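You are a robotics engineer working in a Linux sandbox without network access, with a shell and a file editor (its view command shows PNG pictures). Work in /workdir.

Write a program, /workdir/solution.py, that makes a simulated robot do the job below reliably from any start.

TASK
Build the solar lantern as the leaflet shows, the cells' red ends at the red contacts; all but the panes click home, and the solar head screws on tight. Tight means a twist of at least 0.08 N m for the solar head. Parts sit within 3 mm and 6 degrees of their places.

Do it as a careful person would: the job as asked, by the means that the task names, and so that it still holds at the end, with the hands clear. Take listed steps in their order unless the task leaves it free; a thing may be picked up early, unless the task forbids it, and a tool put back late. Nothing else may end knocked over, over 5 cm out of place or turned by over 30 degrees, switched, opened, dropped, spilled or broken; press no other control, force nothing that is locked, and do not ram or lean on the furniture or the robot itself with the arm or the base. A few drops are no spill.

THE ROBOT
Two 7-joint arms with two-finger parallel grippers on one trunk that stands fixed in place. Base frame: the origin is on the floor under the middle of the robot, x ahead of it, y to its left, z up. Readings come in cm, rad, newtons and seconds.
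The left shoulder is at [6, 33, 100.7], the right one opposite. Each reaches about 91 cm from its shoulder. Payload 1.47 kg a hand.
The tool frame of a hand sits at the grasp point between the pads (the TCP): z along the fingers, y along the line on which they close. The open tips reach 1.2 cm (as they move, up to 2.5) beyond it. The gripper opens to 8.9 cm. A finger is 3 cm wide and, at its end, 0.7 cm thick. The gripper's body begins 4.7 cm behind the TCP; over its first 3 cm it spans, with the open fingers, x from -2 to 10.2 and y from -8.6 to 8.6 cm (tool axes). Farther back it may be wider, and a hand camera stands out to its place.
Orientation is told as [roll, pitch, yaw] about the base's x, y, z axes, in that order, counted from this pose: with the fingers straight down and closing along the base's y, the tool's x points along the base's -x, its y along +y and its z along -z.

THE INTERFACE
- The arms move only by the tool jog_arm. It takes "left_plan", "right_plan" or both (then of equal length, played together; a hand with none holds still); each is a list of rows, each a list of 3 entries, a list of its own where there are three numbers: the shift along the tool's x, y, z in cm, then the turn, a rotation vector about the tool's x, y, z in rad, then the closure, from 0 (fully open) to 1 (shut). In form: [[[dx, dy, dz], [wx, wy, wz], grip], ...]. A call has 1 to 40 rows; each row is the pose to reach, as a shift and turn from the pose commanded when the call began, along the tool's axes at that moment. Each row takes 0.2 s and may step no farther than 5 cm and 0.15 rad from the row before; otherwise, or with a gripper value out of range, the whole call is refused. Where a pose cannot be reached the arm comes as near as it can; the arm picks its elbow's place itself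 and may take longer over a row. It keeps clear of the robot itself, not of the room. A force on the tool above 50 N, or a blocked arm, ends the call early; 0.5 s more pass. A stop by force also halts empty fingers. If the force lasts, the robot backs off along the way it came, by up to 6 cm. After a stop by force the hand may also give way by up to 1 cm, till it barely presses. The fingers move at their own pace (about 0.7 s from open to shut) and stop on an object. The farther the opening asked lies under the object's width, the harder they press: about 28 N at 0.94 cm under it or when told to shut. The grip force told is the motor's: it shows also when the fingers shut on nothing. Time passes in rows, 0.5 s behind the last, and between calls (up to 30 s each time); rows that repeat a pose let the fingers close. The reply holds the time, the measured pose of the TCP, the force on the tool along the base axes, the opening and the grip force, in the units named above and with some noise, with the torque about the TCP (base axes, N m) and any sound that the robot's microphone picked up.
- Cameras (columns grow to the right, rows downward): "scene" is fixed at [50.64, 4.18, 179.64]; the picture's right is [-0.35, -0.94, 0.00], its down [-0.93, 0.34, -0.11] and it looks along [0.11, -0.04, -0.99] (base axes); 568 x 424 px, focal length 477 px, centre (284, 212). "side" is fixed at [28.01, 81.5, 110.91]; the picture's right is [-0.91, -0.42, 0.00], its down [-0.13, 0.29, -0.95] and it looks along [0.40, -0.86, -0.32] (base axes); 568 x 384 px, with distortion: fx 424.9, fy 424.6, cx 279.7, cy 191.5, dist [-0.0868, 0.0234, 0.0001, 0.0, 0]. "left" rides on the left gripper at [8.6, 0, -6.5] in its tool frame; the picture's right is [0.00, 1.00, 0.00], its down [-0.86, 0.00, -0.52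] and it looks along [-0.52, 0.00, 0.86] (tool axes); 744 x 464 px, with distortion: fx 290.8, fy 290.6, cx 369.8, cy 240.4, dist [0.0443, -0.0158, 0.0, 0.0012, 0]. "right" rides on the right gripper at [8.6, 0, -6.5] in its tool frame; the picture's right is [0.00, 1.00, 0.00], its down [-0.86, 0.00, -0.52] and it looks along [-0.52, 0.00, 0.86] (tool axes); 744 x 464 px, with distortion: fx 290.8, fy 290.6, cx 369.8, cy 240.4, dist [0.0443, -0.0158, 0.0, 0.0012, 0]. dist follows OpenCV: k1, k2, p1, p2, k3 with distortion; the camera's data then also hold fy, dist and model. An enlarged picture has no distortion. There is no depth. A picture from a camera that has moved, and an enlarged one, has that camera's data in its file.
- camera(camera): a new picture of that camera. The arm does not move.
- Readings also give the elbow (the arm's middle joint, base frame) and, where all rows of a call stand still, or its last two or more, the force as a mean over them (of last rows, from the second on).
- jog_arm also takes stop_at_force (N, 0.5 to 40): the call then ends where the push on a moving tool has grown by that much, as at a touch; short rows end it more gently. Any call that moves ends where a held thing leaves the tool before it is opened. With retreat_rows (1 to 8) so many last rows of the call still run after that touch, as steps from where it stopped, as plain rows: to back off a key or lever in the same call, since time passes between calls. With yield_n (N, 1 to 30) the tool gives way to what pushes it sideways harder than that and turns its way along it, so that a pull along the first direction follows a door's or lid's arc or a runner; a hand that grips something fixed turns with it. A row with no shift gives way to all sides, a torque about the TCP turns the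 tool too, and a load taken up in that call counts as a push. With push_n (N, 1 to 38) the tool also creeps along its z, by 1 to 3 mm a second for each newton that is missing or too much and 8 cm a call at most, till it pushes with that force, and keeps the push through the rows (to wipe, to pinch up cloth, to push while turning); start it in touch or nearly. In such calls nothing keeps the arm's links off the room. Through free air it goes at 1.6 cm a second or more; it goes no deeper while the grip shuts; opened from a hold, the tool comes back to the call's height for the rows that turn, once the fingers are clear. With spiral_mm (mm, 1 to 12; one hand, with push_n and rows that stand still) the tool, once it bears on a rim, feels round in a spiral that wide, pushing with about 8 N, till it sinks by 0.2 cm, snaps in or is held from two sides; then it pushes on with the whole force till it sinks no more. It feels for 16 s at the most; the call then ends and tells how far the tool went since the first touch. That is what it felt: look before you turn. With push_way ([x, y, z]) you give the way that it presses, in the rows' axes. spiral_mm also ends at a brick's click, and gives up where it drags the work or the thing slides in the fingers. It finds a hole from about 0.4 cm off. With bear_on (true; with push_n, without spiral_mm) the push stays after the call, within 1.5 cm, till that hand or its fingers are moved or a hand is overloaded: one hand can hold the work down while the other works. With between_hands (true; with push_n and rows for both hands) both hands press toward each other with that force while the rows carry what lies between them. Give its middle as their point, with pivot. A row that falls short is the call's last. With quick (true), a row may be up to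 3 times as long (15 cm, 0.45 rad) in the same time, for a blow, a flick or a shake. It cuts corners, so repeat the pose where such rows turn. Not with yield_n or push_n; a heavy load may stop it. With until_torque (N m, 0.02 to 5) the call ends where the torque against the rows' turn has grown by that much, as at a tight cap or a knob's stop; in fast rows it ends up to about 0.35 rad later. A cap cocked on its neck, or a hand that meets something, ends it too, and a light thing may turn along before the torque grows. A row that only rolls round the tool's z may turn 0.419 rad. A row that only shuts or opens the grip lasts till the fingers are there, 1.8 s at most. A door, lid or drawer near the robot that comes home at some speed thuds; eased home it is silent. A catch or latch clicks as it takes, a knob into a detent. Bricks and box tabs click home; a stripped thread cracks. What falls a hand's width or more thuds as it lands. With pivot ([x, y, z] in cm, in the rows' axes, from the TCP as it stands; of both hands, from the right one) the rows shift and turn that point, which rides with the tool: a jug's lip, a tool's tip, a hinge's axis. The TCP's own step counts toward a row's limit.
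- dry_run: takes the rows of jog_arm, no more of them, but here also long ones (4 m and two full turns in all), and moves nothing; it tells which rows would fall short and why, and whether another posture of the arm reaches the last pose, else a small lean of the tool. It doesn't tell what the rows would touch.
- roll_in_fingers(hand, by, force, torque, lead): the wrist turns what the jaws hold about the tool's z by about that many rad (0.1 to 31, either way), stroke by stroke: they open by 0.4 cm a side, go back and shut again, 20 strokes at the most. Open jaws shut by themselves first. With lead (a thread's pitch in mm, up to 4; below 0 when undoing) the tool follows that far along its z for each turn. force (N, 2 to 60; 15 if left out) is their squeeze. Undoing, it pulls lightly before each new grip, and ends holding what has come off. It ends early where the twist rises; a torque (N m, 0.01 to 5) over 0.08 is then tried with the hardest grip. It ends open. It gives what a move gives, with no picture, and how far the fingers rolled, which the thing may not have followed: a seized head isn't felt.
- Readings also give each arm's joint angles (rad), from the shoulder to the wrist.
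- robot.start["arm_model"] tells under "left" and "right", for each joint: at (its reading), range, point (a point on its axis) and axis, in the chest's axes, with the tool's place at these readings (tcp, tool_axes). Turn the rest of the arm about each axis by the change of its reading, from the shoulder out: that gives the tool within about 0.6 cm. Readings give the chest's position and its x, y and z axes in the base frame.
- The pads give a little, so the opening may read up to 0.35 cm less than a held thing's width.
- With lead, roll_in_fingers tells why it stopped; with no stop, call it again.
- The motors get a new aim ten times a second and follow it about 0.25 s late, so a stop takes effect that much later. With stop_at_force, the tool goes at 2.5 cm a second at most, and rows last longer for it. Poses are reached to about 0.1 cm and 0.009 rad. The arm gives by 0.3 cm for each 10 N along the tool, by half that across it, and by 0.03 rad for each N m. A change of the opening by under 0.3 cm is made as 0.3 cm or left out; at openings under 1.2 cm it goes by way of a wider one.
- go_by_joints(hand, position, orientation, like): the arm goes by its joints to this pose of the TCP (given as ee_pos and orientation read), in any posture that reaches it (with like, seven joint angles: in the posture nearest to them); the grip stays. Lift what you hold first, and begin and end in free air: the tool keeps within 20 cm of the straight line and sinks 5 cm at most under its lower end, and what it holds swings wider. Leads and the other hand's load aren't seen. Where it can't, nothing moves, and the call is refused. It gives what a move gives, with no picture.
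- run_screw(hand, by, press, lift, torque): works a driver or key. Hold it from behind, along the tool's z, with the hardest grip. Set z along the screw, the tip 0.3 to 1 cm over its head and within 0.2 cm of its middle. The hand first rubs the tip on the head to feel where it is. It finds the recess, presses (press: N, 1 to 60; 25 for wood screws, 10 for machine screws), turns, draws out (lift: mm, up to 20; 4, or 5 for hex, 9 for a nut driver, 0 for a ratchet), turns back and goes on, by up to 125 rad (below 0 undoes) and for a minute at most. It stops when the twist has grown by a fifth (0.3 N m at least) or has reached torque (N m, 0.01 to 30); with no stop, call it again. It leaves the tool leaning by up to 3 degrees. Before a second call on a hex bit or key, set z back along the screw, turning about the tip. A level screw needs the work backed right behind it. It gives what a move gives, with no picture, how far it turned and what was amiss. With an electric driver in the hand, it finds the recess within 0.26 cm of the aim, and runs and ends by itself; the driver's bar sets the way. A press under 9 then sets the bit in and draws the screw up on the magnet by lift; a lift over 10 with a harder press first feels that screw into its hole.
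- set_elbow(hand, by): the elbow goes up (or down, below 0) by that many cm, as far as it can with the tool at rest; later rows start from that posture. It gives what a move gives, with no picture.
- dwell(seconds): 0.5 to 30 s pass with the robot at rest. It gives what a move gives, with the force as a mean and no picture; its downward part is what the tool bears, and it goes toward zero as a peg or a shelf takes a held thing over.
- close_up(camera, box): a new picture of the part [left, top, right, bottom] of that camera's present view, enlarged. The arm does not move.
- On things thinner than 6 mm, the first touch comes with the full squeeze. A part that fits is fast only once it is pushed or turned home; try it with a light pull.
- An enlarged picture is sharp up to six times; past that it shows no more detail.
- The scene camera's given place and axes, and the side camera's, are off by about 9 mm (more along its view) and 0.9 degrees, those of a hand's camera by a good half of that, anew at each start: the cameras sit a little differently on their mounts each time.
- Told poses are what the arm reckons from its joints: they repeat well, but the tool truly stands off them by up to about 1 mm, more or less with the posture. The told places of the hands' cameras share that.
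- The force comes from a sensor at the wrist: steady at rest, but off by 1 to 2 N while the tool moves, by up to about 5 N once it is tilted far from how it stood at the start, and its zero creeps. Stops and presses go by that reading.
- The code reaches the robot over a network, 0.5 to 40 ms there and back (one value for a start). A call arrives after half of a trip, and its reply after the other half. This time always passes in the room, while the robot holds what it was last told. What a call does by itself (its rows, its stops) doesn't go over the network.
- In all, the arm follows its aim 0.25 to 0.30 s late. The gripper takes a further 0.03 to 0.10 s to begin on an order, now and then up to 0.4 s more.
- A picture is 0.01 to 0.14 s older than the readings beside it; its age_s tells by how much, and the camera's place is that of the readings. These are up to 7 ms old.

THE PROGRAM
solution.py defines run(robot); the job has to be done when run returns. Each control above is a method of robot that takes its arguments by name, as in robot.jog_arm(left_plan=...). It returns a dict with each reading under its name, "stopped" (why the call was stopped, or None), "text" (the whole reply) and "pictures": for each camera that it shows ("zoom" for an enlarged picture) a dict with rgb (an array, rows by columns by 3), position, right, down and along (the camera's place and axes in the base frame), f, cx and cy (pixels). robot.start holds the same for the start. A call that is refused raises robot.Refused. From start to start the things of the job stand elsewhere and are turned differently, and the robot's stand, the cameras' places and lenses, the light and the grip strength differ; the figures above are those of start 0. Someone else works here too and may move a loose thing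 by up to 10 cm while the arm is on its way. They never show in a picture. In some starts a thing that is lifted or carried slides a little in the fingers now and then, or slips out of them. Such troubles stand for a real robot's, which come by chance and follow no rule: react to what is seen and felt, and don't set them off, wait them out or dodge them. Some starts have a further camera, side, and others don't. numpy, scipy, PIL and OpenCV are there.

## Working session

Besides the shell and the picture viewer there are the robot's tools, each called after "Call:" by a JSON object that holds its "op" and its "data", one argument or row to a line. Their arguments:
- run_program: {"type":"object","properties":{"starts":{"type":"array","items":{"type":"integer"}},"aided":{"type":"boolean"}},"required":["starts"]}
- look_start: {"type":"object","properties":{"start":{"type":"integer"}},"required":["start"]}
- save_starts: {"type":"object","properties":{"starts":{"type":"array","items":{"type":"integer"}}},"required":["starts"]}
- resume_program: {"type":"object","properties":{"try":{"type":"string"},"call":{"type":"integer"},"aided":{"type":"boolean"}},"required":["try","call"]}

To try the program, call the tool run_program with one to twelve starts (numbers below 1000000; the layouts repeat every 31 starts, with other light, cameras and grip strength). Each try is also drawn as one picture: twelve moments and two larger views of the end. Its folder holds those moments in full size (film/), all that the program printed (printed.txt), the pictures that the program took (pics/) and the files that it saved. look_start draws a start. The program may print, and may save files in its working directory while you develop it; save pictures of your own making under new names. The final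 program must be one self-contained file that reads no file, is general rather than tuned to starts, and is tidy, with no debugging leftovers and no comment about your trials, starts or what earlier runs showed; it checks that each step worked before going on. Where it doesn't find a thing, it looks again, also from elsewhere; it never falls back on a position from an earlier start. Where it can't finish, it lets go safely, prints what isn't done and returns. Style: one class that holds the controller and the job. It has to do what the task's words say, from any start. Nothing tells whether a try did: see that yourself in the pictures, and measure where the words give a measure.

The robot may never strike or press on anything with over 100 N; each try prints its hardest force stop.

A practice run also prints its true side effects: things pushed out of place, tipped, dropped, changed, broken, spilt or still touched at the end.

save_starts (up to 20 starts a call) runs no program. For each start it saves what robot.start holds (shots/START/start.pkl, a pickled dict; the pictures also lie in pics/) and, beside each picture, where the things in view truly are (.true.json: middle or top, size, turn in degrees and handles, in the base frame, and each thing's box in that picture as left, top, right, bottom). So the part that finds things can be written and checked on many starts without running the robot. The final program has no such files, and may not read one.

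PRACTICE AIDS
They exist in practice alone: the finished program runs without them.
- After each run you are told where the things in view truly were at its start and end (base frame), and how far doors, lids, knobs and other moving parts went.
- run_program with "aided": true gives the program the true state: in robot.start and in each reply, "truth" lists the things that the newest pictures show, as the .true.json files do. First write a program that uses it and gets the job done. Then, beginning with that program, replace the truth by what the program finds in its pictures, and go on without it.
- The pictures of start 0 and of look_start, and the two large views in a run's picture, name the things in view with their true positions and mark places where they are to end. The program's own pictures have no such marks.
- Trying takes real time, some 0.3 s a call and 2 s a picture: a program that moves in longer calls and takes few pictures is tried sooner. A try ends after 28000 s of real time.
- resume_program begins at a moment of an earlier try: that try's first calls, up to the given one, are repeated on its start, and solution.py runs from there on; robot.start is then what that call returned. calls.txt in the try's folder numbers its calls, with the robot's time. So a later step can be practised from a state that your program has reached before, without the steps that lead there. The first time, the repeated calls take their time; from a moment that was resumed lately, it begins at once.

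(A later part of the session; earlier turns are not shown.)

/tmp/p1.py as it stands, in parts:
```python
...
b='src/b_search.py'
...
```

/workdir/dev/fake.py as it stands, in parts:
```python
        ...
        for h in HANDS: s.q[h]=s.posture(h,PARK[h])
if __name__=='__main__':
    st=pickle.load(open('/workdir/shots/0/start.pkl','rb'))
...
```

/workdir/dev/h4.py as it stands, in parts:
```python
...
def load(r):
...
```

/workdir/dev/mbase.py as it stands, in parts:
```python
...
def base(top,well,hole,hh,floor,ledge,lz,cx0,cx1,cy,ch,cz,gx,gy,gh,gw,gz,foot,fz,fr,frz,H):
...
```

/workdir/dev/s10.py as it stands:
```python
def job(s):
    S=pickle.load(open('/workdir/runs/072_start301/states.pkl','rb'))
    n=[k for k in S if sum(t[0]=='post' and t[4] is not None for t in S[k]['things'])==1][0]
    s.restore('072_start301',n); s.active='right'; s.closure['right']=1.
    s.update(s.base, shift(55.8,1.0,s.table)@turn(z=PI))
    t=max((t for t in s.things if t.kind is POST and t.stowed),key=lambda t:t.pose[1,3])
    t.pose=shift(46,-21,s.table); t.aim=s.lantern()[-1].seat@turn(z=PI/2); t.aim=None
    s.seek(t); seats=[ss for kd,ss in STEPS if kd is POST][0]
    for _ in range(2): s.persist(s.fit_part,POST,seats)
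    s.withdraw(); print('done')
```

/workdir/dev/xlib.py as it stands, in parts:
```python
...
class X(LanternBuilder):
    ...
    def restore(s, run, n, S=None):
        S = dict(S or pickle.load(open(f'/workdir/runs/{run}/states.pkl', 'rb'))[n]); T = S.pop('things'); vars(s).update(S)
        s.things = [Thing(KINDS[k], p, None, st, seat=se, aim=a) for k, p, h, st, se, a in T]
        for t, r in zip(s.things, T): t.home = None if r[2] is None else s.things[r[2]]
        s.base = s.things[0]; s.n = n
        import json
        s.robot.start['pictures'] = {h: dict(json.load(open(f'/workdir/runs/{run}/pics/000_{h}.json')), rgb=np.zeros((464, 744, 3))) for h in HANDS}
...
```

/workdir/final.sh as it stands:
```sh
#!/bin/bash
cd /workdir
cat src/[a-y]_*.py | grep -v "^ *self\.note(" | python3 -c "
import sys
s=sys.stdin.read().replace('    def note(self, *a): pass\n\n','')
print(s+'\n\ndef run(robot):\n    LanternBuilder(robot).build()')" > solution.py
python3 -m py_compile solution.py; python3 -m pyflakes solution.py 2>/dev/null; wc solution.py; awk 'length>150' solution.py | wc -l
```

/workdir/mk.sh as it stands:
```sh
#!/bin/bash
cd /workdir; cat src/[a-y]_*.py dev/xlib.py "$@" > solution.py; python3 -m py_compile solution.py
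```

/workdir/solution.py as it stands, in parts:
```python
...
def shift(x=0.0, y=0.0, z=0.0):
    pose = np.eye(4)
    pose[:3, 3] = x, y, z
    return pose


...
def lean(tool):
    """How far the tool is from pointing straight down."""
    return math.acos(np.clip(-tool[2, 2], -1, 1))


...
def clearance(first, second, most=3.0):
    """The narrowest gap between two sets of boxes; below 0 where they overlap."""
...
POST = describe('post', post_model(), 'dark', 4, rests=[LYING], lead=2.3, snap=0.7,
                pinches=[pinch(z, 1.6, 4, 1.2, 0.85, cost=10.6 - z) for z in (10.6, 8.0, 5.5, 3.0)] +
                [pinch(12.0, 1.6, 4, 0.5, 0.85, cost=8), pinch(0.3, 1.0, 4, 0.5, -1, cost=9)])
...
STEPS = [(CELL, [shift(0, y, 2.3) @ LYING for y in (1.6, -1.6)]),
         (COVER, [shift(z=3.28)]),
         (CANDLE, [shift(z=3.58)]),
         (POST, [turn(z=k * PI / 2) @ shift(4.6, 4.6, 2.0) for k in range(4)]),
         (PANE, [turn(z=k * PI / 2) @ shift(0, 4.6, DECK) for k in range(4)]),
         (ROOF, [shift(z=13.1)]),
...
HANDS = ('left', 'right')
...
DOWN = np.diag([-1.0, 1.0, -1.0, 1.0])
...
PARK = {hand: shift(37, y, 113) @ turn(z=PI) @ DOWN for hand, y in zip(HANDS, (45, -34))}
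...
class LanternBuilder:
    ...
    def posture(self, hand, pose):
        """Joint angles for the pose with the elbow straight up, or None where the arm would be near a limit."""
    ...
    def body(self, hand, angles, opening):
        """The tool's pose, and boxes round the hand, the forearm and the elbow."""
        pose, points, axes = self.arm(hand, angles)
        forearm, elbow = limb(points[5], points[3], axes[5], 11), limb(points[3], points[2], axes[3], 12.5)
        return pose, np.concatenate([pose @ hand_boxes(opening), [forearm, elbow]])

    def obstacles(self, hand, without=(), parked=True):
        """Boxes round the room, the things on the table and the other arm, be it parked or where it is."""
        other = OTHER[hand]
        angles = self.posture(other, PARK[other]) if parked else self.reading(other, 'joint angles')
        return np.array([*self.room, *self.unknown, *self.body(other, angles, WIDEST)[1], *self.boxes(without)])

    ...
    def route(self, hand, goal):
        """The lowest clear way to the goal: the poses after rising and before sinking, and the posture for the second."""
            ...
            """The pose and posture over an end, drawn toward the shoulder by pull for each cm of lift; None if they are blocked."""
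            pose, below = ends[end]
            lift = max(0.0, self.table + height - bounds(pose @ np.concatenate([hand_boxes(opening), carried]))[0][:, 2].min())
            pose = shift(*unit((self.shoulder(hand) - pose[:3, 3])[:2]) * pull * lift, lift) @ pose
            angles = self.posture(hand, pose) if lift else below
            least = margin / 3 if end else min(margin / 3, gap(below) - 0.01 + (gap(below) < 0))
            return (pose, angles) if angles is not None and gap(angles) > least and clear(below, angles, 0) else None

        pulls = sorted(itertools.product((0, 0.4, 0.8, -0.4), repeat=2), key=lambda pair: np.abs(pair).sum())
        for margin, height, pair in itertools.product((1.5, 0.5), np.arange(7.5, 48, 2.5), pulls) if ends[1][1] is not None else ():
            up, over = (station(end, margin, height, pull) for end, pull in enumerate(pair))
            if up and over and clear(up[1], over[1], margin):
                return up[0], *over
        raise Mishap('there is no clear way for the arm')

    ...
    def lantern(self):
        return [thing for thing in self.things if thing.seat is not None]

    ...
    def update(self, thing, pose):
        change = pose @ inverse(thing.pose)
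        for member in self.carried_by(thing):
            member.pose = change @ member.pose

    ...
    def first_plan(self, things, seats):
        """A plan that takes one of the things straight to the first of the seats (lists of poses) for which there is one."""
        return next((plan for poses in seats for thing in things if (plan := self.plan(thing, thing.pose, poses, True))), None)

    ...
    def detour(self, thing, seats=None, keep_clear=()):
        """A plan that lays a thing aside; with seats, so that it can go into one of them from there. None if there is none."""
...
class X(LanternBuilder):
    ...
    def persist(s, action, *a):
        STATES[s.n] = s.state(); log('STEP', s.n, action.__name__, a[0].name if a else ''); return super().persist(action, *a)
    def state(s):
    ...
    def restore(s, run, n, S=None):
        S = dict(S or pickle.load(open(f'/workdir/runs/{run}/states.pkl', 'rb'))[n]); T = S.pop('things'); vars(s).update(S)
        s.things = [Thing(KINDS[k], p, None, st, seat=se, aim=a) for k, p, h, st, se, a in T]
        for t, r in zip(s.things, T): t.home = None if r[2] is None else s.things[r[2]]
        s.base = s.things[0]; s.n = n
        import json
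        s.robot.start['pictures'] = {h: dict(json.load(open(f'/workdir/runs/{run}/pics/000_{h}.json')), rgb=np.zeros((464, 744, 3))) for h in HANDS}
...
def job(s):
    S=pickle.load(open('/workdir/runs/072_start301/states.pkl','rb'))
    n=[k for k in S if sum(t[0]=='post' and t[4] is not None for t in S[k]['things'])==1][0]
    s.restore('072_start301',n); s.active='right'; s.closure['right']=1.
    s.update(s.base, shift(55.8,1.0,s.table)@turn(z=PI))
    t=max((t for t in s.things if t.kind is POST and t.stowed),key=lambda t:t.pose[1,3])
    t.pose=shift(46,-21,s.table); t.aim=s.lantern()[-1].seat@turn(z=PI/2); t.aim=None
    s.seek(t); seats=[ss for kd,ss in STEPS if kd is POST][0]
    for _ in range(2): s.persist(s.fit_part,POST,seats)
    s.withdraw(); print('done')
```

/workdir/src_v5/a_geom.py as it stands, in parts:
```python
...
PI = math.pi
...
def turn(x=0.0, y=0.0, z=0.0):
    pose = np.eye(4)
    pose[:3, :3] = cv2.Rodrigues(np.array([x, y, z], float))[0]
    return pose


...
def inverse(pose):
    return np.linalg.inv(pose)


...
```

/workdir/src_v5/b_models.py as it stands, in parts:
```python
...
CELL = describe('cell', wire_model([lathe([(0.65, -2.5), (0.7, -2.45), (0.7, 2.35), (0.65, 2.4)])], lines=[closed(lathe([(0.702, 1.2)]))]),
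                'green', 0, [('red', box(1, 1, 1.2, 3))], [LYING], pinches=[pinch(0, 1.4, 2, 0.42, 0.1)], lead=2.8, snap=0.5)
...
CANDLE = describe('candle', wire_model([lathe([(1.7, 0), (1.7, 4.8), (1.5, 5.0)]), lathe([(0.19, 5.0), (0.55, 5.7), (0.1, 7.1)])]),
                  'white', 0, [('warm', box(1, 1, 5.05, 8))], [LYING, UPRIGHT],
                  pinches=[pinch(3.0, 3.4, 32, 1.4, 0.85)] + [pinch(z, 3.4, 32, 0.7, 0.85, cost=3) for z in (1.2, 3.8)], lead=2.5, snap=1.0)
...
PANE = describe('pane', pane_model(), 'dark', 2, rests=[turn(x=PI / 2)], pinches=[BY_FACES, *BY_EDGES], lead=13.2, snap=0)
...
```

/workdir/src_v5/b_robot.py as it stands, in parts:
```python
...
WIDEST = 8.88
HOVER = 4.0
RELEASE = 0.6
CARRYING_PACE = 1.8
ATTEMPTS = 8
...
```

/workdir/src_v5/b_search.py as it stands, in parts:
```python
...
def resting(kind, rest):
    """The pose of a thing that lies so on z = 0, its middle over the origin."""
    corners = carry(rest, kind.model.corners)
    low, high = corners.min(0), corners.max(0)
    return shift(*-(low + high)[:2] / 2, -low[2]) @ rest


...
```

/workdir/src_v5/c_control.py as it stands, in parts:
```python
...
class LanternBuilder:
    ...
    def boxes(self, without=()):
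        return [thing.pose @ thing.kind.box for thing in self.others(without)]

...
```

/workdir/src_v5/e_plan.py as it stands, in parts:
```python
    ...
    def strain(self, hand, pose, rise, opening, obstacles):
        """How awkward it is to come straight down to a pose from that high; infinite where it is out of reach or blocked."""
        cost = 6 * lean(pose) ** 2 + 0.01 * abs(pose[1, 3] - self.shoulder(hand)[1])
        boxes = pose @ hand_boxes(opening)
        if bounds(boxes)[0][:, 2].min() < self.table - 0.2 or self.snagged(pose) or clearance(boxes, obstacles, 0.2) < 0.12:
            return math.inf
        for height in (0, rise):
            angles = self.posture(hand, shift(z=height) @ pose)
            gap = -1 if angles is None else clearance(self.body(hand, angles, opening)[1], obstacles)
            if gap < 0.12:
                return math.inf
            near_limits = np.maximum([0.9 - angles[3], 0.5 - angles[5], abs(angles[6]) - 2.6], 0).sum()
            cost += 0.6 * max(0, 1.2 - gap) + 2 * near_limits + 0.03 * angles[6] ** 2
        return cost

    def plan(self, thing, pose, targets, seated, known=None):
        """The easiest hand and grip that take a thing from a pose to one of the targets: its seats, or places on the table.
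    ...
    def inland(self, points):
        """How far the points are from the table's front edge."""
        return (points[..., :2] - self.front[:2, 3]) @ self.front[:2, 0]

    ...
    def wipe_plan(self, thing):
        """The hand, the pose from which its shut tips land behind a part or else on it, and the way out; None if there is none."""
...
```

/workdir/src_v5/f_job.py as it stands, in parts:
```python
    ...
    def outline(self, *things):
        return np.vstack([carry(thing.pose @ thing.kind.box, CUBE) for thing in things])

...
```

```bash
cd /workdir && grep -v "cand\|      fit\|    any\|review\|go_b" runs/073_start301/log.txt | cut -c1-150 | head -14
cat > dev/r301.py <<'E'
import sys,pickle,types,numpy as np
src=open('/workdir/solution.py').read(); G={'__name__':'sol'}; m=types.ModuleType('sol'); sys.modules['sol']=m; exec(src,m.__dict__); globals().update({k:v for k,v in m.__dict__.items() if not k.startswith('__')})
import glob
st=pickle.load(open(sorted(glob.glob('/workdir/shots/*/start.pkl'))[0],'rb'))
R=types.SimpleNamespace(start=st,Refused=RuntimeError); s=X(R)
S=pickle.load(open('/workdir/runs/073_start301/states.pkl','rb')); n=min(S); s.restore('072_start301',n,S[n])
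def put(hand,pose,w=8.88):
    s.reply={**s.reply,f'{hand}_ee_pos':pose[:3,3],f'{hand}_orientation':Rotation.from_matrix((pose@DOWN)[:3,:3]).as_euler('xyz'),f'{hand}_joint angles':s.posture(hand,pose),f'{hand}_grip_width':w}
for h in HANDS: put(h,PARK[h])
E
cat > dev/t301.py <<'E'
exec(open('/workdir/dev/r301.py').read())
t=[t for t in s.things if t.kind is POST and not t.stowed and t.seat is None][0]; print(t.pose)
seats=[ss for kd,ss in STEPS if kd is POST][0]
filled=[x.seat for x in s.lantern() if x.kind is POST]
free=[seat for seat in seats if all(np.linalg.norm((seat-o)[:2,3])>1 for o in filled)]
free=[s.seats(POST,seat) for seat in sorted(free,key=lambda seat:-(s.base.pose@seat)[0,3])]
p=s.first_plan([t],free) or s.detour(t,sum(free,[]))
tool=t.pose@p.grip; print(p.hand,p.cost,p.slack,p.hold.point,'lean',lean(tool),tool[:3,3],tool[:3,2])
put(p.hand,PARK[p.hand],p.hold.width+p.slack)
for nm,without in (('without',[t]),('with',[])):
  ob=s.obstacles(p.hand,without)
  for z in (0,1,2,3,4,6,8,12,16):
    a=s.posture(p.hand,shift(z=z)@tool)
    print(nm,z,None if a is None else [round(clearance(b[None],ob),1) for b in s.body(p.hand,a,p.hold.width+p.slack)[1]])
try: print(s.route(p.hand,shift(z=4)@tool))
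except Mishap as e: print(e)
E
python3 dev/t301.py
```

```text
  seek post [ 46.   -21.    73.99]
    157 299s jog_ r [ 45.56 -26.21 100.76] F [-0.4  0.1  0.1] w 8.87 g 0.0 j3 0.02  
  seek found [ 49.49 -23.85  76.25] [ 0.95 -0.    0.32]  None
STEP 162 fit_part post
PICK post left call 162 [ 43.75 -23.82  74.32] -> [46.05 -4.   74.79] cost 35.83
    163 314s jog_ l [ 36.99  44.99 112.98] F [ 0.1 -0.1 -0.1] w 3.04 g 0.0 j3 0.0  
  MISHAP 315.5 there is no clear way for the arm
PICK post left call 164 [ 43.75 -23.82  74.32] -> [46.05 -4.   74.79] cost 35.88
    165 319s jog_ l [ 36.99  44.98 112.98] F [ 0.3 -0.2 -0.2] w 3.04 g 0.2 j3 0.0  
  MISHAP 318.8 there is no clear way for the arm
    167 323s jog_ l [ 47.98  20.96 107.  ] F [-0.6 -0.4 -0.1] w 8.87 g 0.0 j3 -0.01  
PICK post left call 173 [ 43.75 -23.82  74.32] -> [46.05 -4.   74.79] cost 35.83
    174 334s jog_ l [ 36.99  45.01 112.98] F [ 0.1 -0.1 -0.1] w 2.96 g 0.1 j3 0.0  
  MISHAP 335.5 there is no clear way for the arm
[[  0.32  -0.02   0.95  43.75]
 [  0.09   1.    -0.   -23.82]
 [ -0.94   0.08   0.32  74.32]
 [  0.     0.     0.     1.  ]]
left 35.82573037432575 1.4 (0, 0.0, 3.0) lean 0.2166095273345345 [ 46.63 -24.    77.2 ] [ 0.2   0.09 -0.98]
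without 0 [2.3, 3.0, 3.0, 3.0, 3.0, 3.0, 3.0, 3.0, 3.0, 3.0, 2.6, 2.5, 2.7, 3.0, 1.1, 3.0, 3.0]
without 1 [2.3, 3.0, 3.0, 3.0, 3.0, 3.0, 3.0, 3.0, 3.0, 3.0, 2.8, 3.0, 2.7, 3.0, 1.9, 3.0, 3.0]
without 2 [2.3, 3.0, 3.0, 3.0, 3.0, 3.0, 3.0, 3.0, 3.0, 3.0, 3.0, 3.0, 2.8, 3.0, 2.9, 3.0, 3.0]
without 3 [2.4, 3.0, 3.0, 3.0, 3.0, 3.0, 3.0, 3.0, 3.0, 3.0, 3.0, 3.0, 2.9, 3.0, 2.8, 3.0, 3.0]
without 4 [3.0, 3.0, 3.0, 3.0, 3.0, 3.0, 3.0, 3.0, 3.0, 3.0, 3.0, 3.0, 3.0, 3.0, 1.8, 3.0, 3.0]
without 6 [3.0, 3.0, 3.0, 3.0, 3.0, 3.0, 3.0, 3.0, 3.0, 3.0, 3.0, 3.0, 3.0, 3.0, -0.1, 2.9, 3.0]
without 8 [3.0, 3.0, 3.0, 3.0, 3.0, 3.0, 3.0, 3.0, 3.0, 3.0, 3.0, 3.0, 3.0, 3.0, -2.1, 1.8, 3.0]
without 12 [3.0, 3.0, 3.0, 3.0, 3.0, 3.0, 3.0, 3.0, 3.0, 3.0, 3.0, 3.0, 3.0, 3.0, -2.2, 0.5, 3.0]
without 16 [3.0, 3.0, 3.0, 3.0, 3.0, 3.0, 3.0, 3.0, 3.0, 3.0, 3.0, 3.0, 3.0, 3.0, -2.4, -0.7, 3.0]
with 0 [0.7, 0.7, 2.0, 3.0, 3.0, 0.7, 0.7, 2.0, 3.0, 3.0, 2.6, 2.5, 2.7, 3.0, 1.1, 3.0, 3.0]
with 1 [0.8, 0.8, 3.0, 3.0, 3.0, 0.6, 0.6, 3.0, 3.0, 3.0, 2.8, 3.0, 2.7, 3.0, 1.9, 3.0, 3.0]
with 2 [0.9, 1.1, 3.0, 3.0, 3.0, 0.5, 1.1, 3.0, 3.0, 3.0, 3.0, 3.0, 2.8, 3.0, 2.9, 3.0, 3.0]
with 3 [1.2, 2.1, 3.0, 3.0, 3.0, 1.2, 2.1, 3.0, 3.0, 3.0, 3.0, 3.0, 2.9, 3.0, 2.8, 3.0, 3.0]
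with 4 [2.1, 3.0, 3.0, 3.0, 3.0, 2.1, 3.0, 3.0, 3.0, 3.0, 3.0, 3.0, 3.0, 3.0, 1.8, 3.0, 3.0]
with 6 [3.0, 3.0, 3.0, 3.0, 3.0, 3.0, 3.0, 3.0, 3.0, 3.0, 3.0, 3.0, 3.0, 3.0, -0.1, 2.9, 3.0]
with 8 [3.0, 3.0, 3.0, 3.0, 3.0, 3.0, 3.0, 3.0, 3.0, 3.0, 3.0, 3.0, 3.0, 3.0, -2.1, 1.8, 3.0]
with 12 [3.0, 3.0, 3.0, 3.0, 3.0, 3.0, 3.0, 3.0, 3.0, 3.0, 3.0, 3.0, 3.0, 3.0, -2.2, 0.5, 3.0]
with 16 [3.0, 3.0, 3.0, 3.0, 3.0, 3.0, 3.0, 3.0, 3.0, 3.0, 3.0, 3.0, 3.0, 3.0, -2.4, -0.7, 3.0]
there is no clear way for the arm
```

```bash
cd /workdir && nproc && cat > dev/mism.py <<'E'
import os; os.environ['OMP_NUM_THREADS']=os.environ['OPENBLAS_NUM_THREADS']='1'
exec(open('/workdir/dev/r301.py').read())
import multiprocessing as mp, time
RUNS=sorted(os.path.basename(d) for d in glob.glob('/workdir/runs/069_start*')+glob.glob('/workdir/runs/070_start*')+glob.glob('/workdir/runs/066_start25*'))
def one(seed):
    rnd=np.random.default_rng(seed); run=RUNS[seed%len(RUNS)]
    kind=[POST,POST,POST,CELL,CANDLE,PANE][rnd.integers(6)]
    S=pickle.load(open(f'/workdir/runs/{run}/states.pkl','rb'))
    order=[k for k,ss in STEPS for _ in ss]; ns=sorted(S)[-14:]
    i=rnd.choice([i for i,k in enumerate(order) if k is kind]); s.restore(run,ns[i]); s.snags=[]
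    t=max((t for t in s.things if t.kind is kind and t.seat is None),key=lambda t:t.pose[1,3]); a=t.pose[:2,3]; t.stowed=False
    for _ in range(300):
        xy=a+(s.base.pose[:2,3]-a)*rnd.uniform(0,1)+rnd.normal(0,5,2)
        t.pose=shift(*xy,s.table)@turn(z=rnd.uniform(0,2*PI))@resting(kind,kind.rests[0])
        if clearance(t.pose[None]@kind.box,np.array(s.room+s.boxes([t])))>0.05 and s.inland(s.outline(t)).min()>0: break
    else: return seed,kind.name,'none',0
    for h in HANDS: put(h,PARK[h])
    seats=[ss for kd,ss in STEPS if kd is kind][0]; filled=[x.seat for x in s.lantern() if x.kind is kind]
    free=[seat for seat in seats if all(np.linalg.norm((seat-o)[:2,3])>1 for o in filled)]
    free=[s.seats(kind,seat) for seat in sorted(free,key=lambda seat:-(s.base.pose@seat)[0,3])]
    t0=time.process_time(); p=s.first_plan([t],free); lead=kind.lead
    if not p: p=s.detour(t,sum(free,[])); lead=HOVER
    dt=time.process_time()-t0
    if not p: return seed,kind.name,'noplan',dt
    tool=t.pose@p.grip; put(p.hand,PARK[p.hand],p.hold.width+p.slack); s.active=p.hand
    try: s.route(p.hand,shift(z=HOVER)@tool)
    except Mishap: return seed,kind.name,f'PICKFAIL {p.hand} {tool[:3,3]} lean {lean(tool):.2f}',dt
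    put(p.hand,shift(z=p.lift)@tool,p.hold.width); s.load,t.grip,t.hold=t,inverse(p.grip),p.hold
    try: s.route(p.hand,shift(z=lead)@p.target@p.grip); r='ok'
    except Mishap: r=f'PLACEFAIL {p.hand} {tool[:3,3]} -> {(p.target@p.grip)[:3,3]} lean {lean(p.target@p.grip):.2f}'
    s.load=None
    return seed,kind.name,r,dt
if __name__=='__main__':
    seeds=eval(sys.argv[1])
    with mp.Pool(os.cpu_count()) as P: out=P.map(one,seeds,1)
    import collections; print(sorted(collections.Counter((o[1],o[2].split()[0]) for o in out).items()), 'time',np.percentile([o[3] for o in out],[50,90,100]))
    for o in out:
        if 'FAIL' in o[2]: print(*o[:3])
E
time timeout 570 python3 dev/mism.py 'range(120)'
```

```text
2
[(('candle', 'ok'), 21), (('cell', 'noplan'), 4), (('cell', 'ok'), 20), (('pane', 'noplan'), 4), (('pane', 'ok'), 19), (('post', 'noplan'), 5), (('post', 'ok'), 47)] time [0.48 3.43 4.94]
real	1m28.201s
user	2m50.680s
sys	0m0.230s
```

```bash
cd /workdir && sed 's/(0, 0.4, 0.8, -0.4)/(0, 0.4, 0.8, -0.4, 1.6)/' solution.py > /tmp/sol_pull.py && sed 's#/workdir/solution.py#/tmp/sol_pull.py#' dev/r301.py > /tmp/r301.py && sed 's#/workdir/dev/r301.py#/tmp/r301.py#' dev/t301.py > /tmp/t301.py && time python3 /tmp/t301.py | tail -9 | cut -c1-120; time timeout 540 python3 dev/mism.py 'range(120,760)'
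```

```text
with 1 [0.8, 0.8, 3.0, 3.0, 3.0, 0.6, 0.6, 3.0, 3.0, 3.0, 2.8, 3.0, 2.7, 3.0, 1.9, 3.0, 3.0]
with 2 [0.9, 1.1, 3.0, 3.0, 3.0, 0.5, 1.1, 3.0, 3.0, 3.0, 3.0, 3.0, 2.8, 3.0, 2.9, 3.0, 3.0]
with 3 [1.2, 2.1, 3.0, 3.0, 3.0, 1.2, 2.1, 3.0, 3.0, 3.0, 3.0, 3.0, 2.9, 3.0, 2.8, 3.0, 3.0]
with 4 [2.1, 3.0, 3.0, 3.0, 3.0, 2.1, 3.0, 3.0, 3.0, 3.0, 3.0, 3.0, 3.0, 3.0, 1.8, 3.0, 3.0]
with 6 [3.0, 3.0, 3.0, 3.0, 3.0, 3.0, 3.0, 3.0, 3.0, 3.0, 3.0, 3.0, 3.0, 3.0, -0.1, 2.9, 3.0]
with 8 [3.0, 3.0, 3.0, 3.0, 3.0, 3.0, 3.0, 3.0, 3.0, 3.0, 3.0, 3.0, 3.0, 3.0, -2.1, 1.8, 3.0]
with 12 [3.0, 3.0, 3.0, 3.0, 3.0, 3.0, 3.0, 3.0, 3.0, 3.0, 3.0, 3.0, 3.0, 3.0, -2.2, 0.5, 3.0]
with 16 [3.0, 3.0, 3.0, 3.0, 3.0, 3.0, 3.0, 3.0, 3.0, 3.0, 3.0, 3.0, 3.0, 3.0, -2.4, -0.7, 3.0]
there is no clear way for the arm
real	0m3.237s
user	0m3.314s
sys	0m0.096s

real	9m0.014s
user	0m1.145s
sys	0m0.112s
```

```bash
cd /workdir && pkill -f mism.py; cp solution.py /tmp/sol_old.py && python3 - <<'E'
p='src/e_plan.py'; s=open(p).read()
a="""            cost += 0.6 * max(0, 1.2 - gap) + 2 * near_limits + 0.03 * angles[6] ** 2
        return cost
"""
b="""            cost += 0.6 * max(0, 1.2 - gap) + 2 * near_limits + 0.03 * angles[6] ** 2
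        aloft = self.posture(hand, shift(z=CRUISE) @ pose)
        return cost if aloft is None or clearance(self.body(hand, aloft, opening)[1], obstacles) > 0 else math.inf
"""
assert a in s; s=s.replace(a,b)
a='''        """How awkward it is to come straight down to a pose from that high; infinite where it is out of reach or blocked."""'''
b='''        """How awkward it is to come straight down to a pose from that high; infinite where it is out of reach or blocked, also from farther up."""'''
assert a in s; s=s.replace(a,b)
open(p,'w').write(s)
p='src/b_robot.py'; s=open(p).read(); s=s.replace("HOVER = 4.0\n","HOVER = 4.0\nCRUISE = 12.0\n"); open(p,'w').write(s)
E
./mk.sh dev/s10.py
cat > dev/t301b.py <<'E'
exec(open('/workdir/dev/r301.py').read())
t=[t for t in s.things if t.kind is POST and not t.stowed and t.seat is None][0]
seats=[ss for kd,ss in STEPS if kd is POST][0]
filled=[x.seat for x in s.lantern() if x.kind is POST]
free=[seat for seat in seats if all(np.linalg.norm((seat-o)[:2,3])>1 for o in filled)]
free=[s.seats(POST,seat) for seat in sorted(free,key=lambda seat:-(s.base.pose@seat)[0,3])]
for gone in (0,1):
    if gone: s.things=[x for x in s.things if not (x.kind is POST and x.stowed)]
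    p=s.first_plan([t],free) or s.detour(t,sum(free,[]))
    if p:
        tool=t.pose@p.grip; print(p.hand,p.cost,p.slack,p.hold.point,'lean',lean(tool),tool[:3,3],tool[:3,2],p.target[:3,3])
        put(p.hand,PARK[p.hand],p.hold.width+p.slack)
        try: s.route(p.hand,shift(z=4)@tool); print('route ok')
        except Mishap as e: print(e)
    else: w=s.wipe_plan(t); print('no plan; wipe',w and (w[0],w[1][:3,3],w[2]))
E
python3 dev/t301b.py; time timeout 400 python3 dev/mism.py 'range(120)'
```

```text
no plan; wipe None
left 41.12219866456407 1.4 (0, 0.0, 3.0) lean 0.7885013626010381 [ 45.68 -24.03  77.32] [ 0.71  0.08 -0.7 ] [44.28  0.28 74.79]
route ok
[(('candle', 'ok'), 21), (('cell', 'noplan'), 4), (('cell', 'ok'), 20), (('pane', 'noplan'), 4), (('pane', 'ok'), 19), (('post', 'noplan'), 5), (('post', 'ok'), 47)] time [0.58 3.56 6.05]
real	1m34.292s
user	3m3.449s
sys	0m0.166s
```

```bash
cd /workdir && sed -i 's/for _ in range(2): s.persist/for _ in range(3): s.persist/' dev/s10.py && ./mk.sh dev/s10.py && rm -rf src_v6 && cp -r src src_v6
```

```text
(no output)
```

Call:
{"op": "resume_program", "data": {
  "try": "071_start301",
  "call": 166
}}

```text
start 301: the program ran to its end; ended at 490 s after 91 calls; force stops 0; side effects: none; picture: runs/074_start301/film.png
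truly, at the start (base frame, cm): lantern base middle [58.3, 1.8, 75.8], turned -170.0 degrees; lantern pane middle [53.6, -11.3, 79.6], turned 17.0 degrees; lantern pane middle [54.9, -15.5, 79.6], turned 17.0 degrees; lantern pane middle [56.2, -19.7, 79.6], turned 17.0 degrees; lantern pane middle [57.5, -23.9, 79.6], turned 17.0 degrees; rechargeable cell middle [36.0, 14.4, 75.2], turned -103.0 degrees; rechargeable cell middle [40.1, 13.4, 75.2], turned -103.0 degrees; battery cover middle [42.7, 0.5, 74.9], turned -62.0 degrees; electric candle middle [40.9, -11.1, 75.7], turned 27.0 degrees; corner post middle [38.8, -20.4, 80.6], turned -94.0 degrees; corner post middle [38.5, -25.1, 80.6], turned -94.0 degrees; corner post middle [38.2, -29.9, 80.6], turned -94.0 degrees; corner post middle [37.9, -34.7, 80.6], turned -94.0 degrees; lantern roof middle [64.0, 26.8, 77.0], turned -151.0 degrees; solar head middle [45.7, 23.3, 75.1], turned -95.0 degrees; post holder middle [38.3, -27.5, 75.1], turned -94.0 degrees
truly, at the end (base frame, cm): lantern base middle [55.9, 1.0, 75.8], turned -180.0 degrees; lantern pane middle [53.6, -11.3, 79.6], turned 17.0 degrees; lantern pane middle [54.9, -15.5, 79.6], turned 17.0 degrees; lantern pane middle [56.1, -19.3, 79.6], turned 17.0 degrees; lantern pane middle [57.6, -24.0, 79.6], turned 17.0 degrees; battery cover middle [55.9, 1.0, 78.2], turned -90.0 degrees; electric candle middle [55.9, 1.1, 81.1], turned 67.0 degrees; corner post middle [60.5, -3.5, 82.1], turned -90.0 degrees; corner post middle [51.3, -3.6, 82.1], turned 90.0 degrees; corner post middle [60.4, 5.7, 82.1], turned -91.0 degrees; corner post middle [51.2, 5.6, 82.1], turned -90.0 degrees; lantern roof middle [64.0, 26.8, 77.0], turned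 -151.0 degrees; solar head middle [45.7, 23.3, 75.1], turned -95.0 degrees; post holder middle [38.3, -27.5, 75.1], turned -93.0 degrees
done
```

```bash
cd /workdir && grep -v "^    \|review" runs/074_start301/log.txt | grep -v "align\|touch\|press" | cut -c1-130 | head -30
```

```text
  seek post [ 46.   -21.    73.99]
  seek found [ 49.5  -23.84  76.32] [0.94 0.   0.34]  None
STEP 162 fit_part post
PICK post right call 162 [ 38.3  -29.98  74.58] -> [60.4   5.6  75.99] cost 0.97
STEP 182 fit_part post
PICK post left call 182 [ 43.8  -23.85  74.29] -> [44.28  0.28 74.79] cost 40.94
  MISHAP 375.9 stopped in row 16 (left hand): the held thing left the tool; the commanded pose is now the measured one
  seek post [39.66  1.25 81.14]
  seek found [46.38  2.93 74.77] [-0.36 -0.93 -0.  ]  None
PICK post left call 205 [48.54  8.59 74.77] -> [51.43 -3.71 75.99] cost 8.84
STEP 225 fit_part post
PICK post right call 225 [ 38.01 -34.77  74.58] -> [51.29  5.55 76.19] cost 0.96
```

```bash
cd /workdir && ./final.sh && cp solution.py final_v3.py && diff final_v2.py final_v3.py | cut -c1-160
```

```text
  1874  12758 102797 solution.py
0
435a436
> CRUISE = 12.0
1420c1421
<         """How awkward it is to come straight down to a pose from that high; infinite where it is out of reach or blocked."""
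---
>         """How awkward it is to come straight down to a pose from that high; infinite where it is out of reach or blocked, also from farther up."""
1432c1433,1434
<         return cost
---
>         aloft = self.posture(hand, shift(z=CRUISE) @ pose)
>         return cost if aloft is None or clearance(self.body(hand, aloft, opening)[1], obstacles) > 0 else math.inf
```

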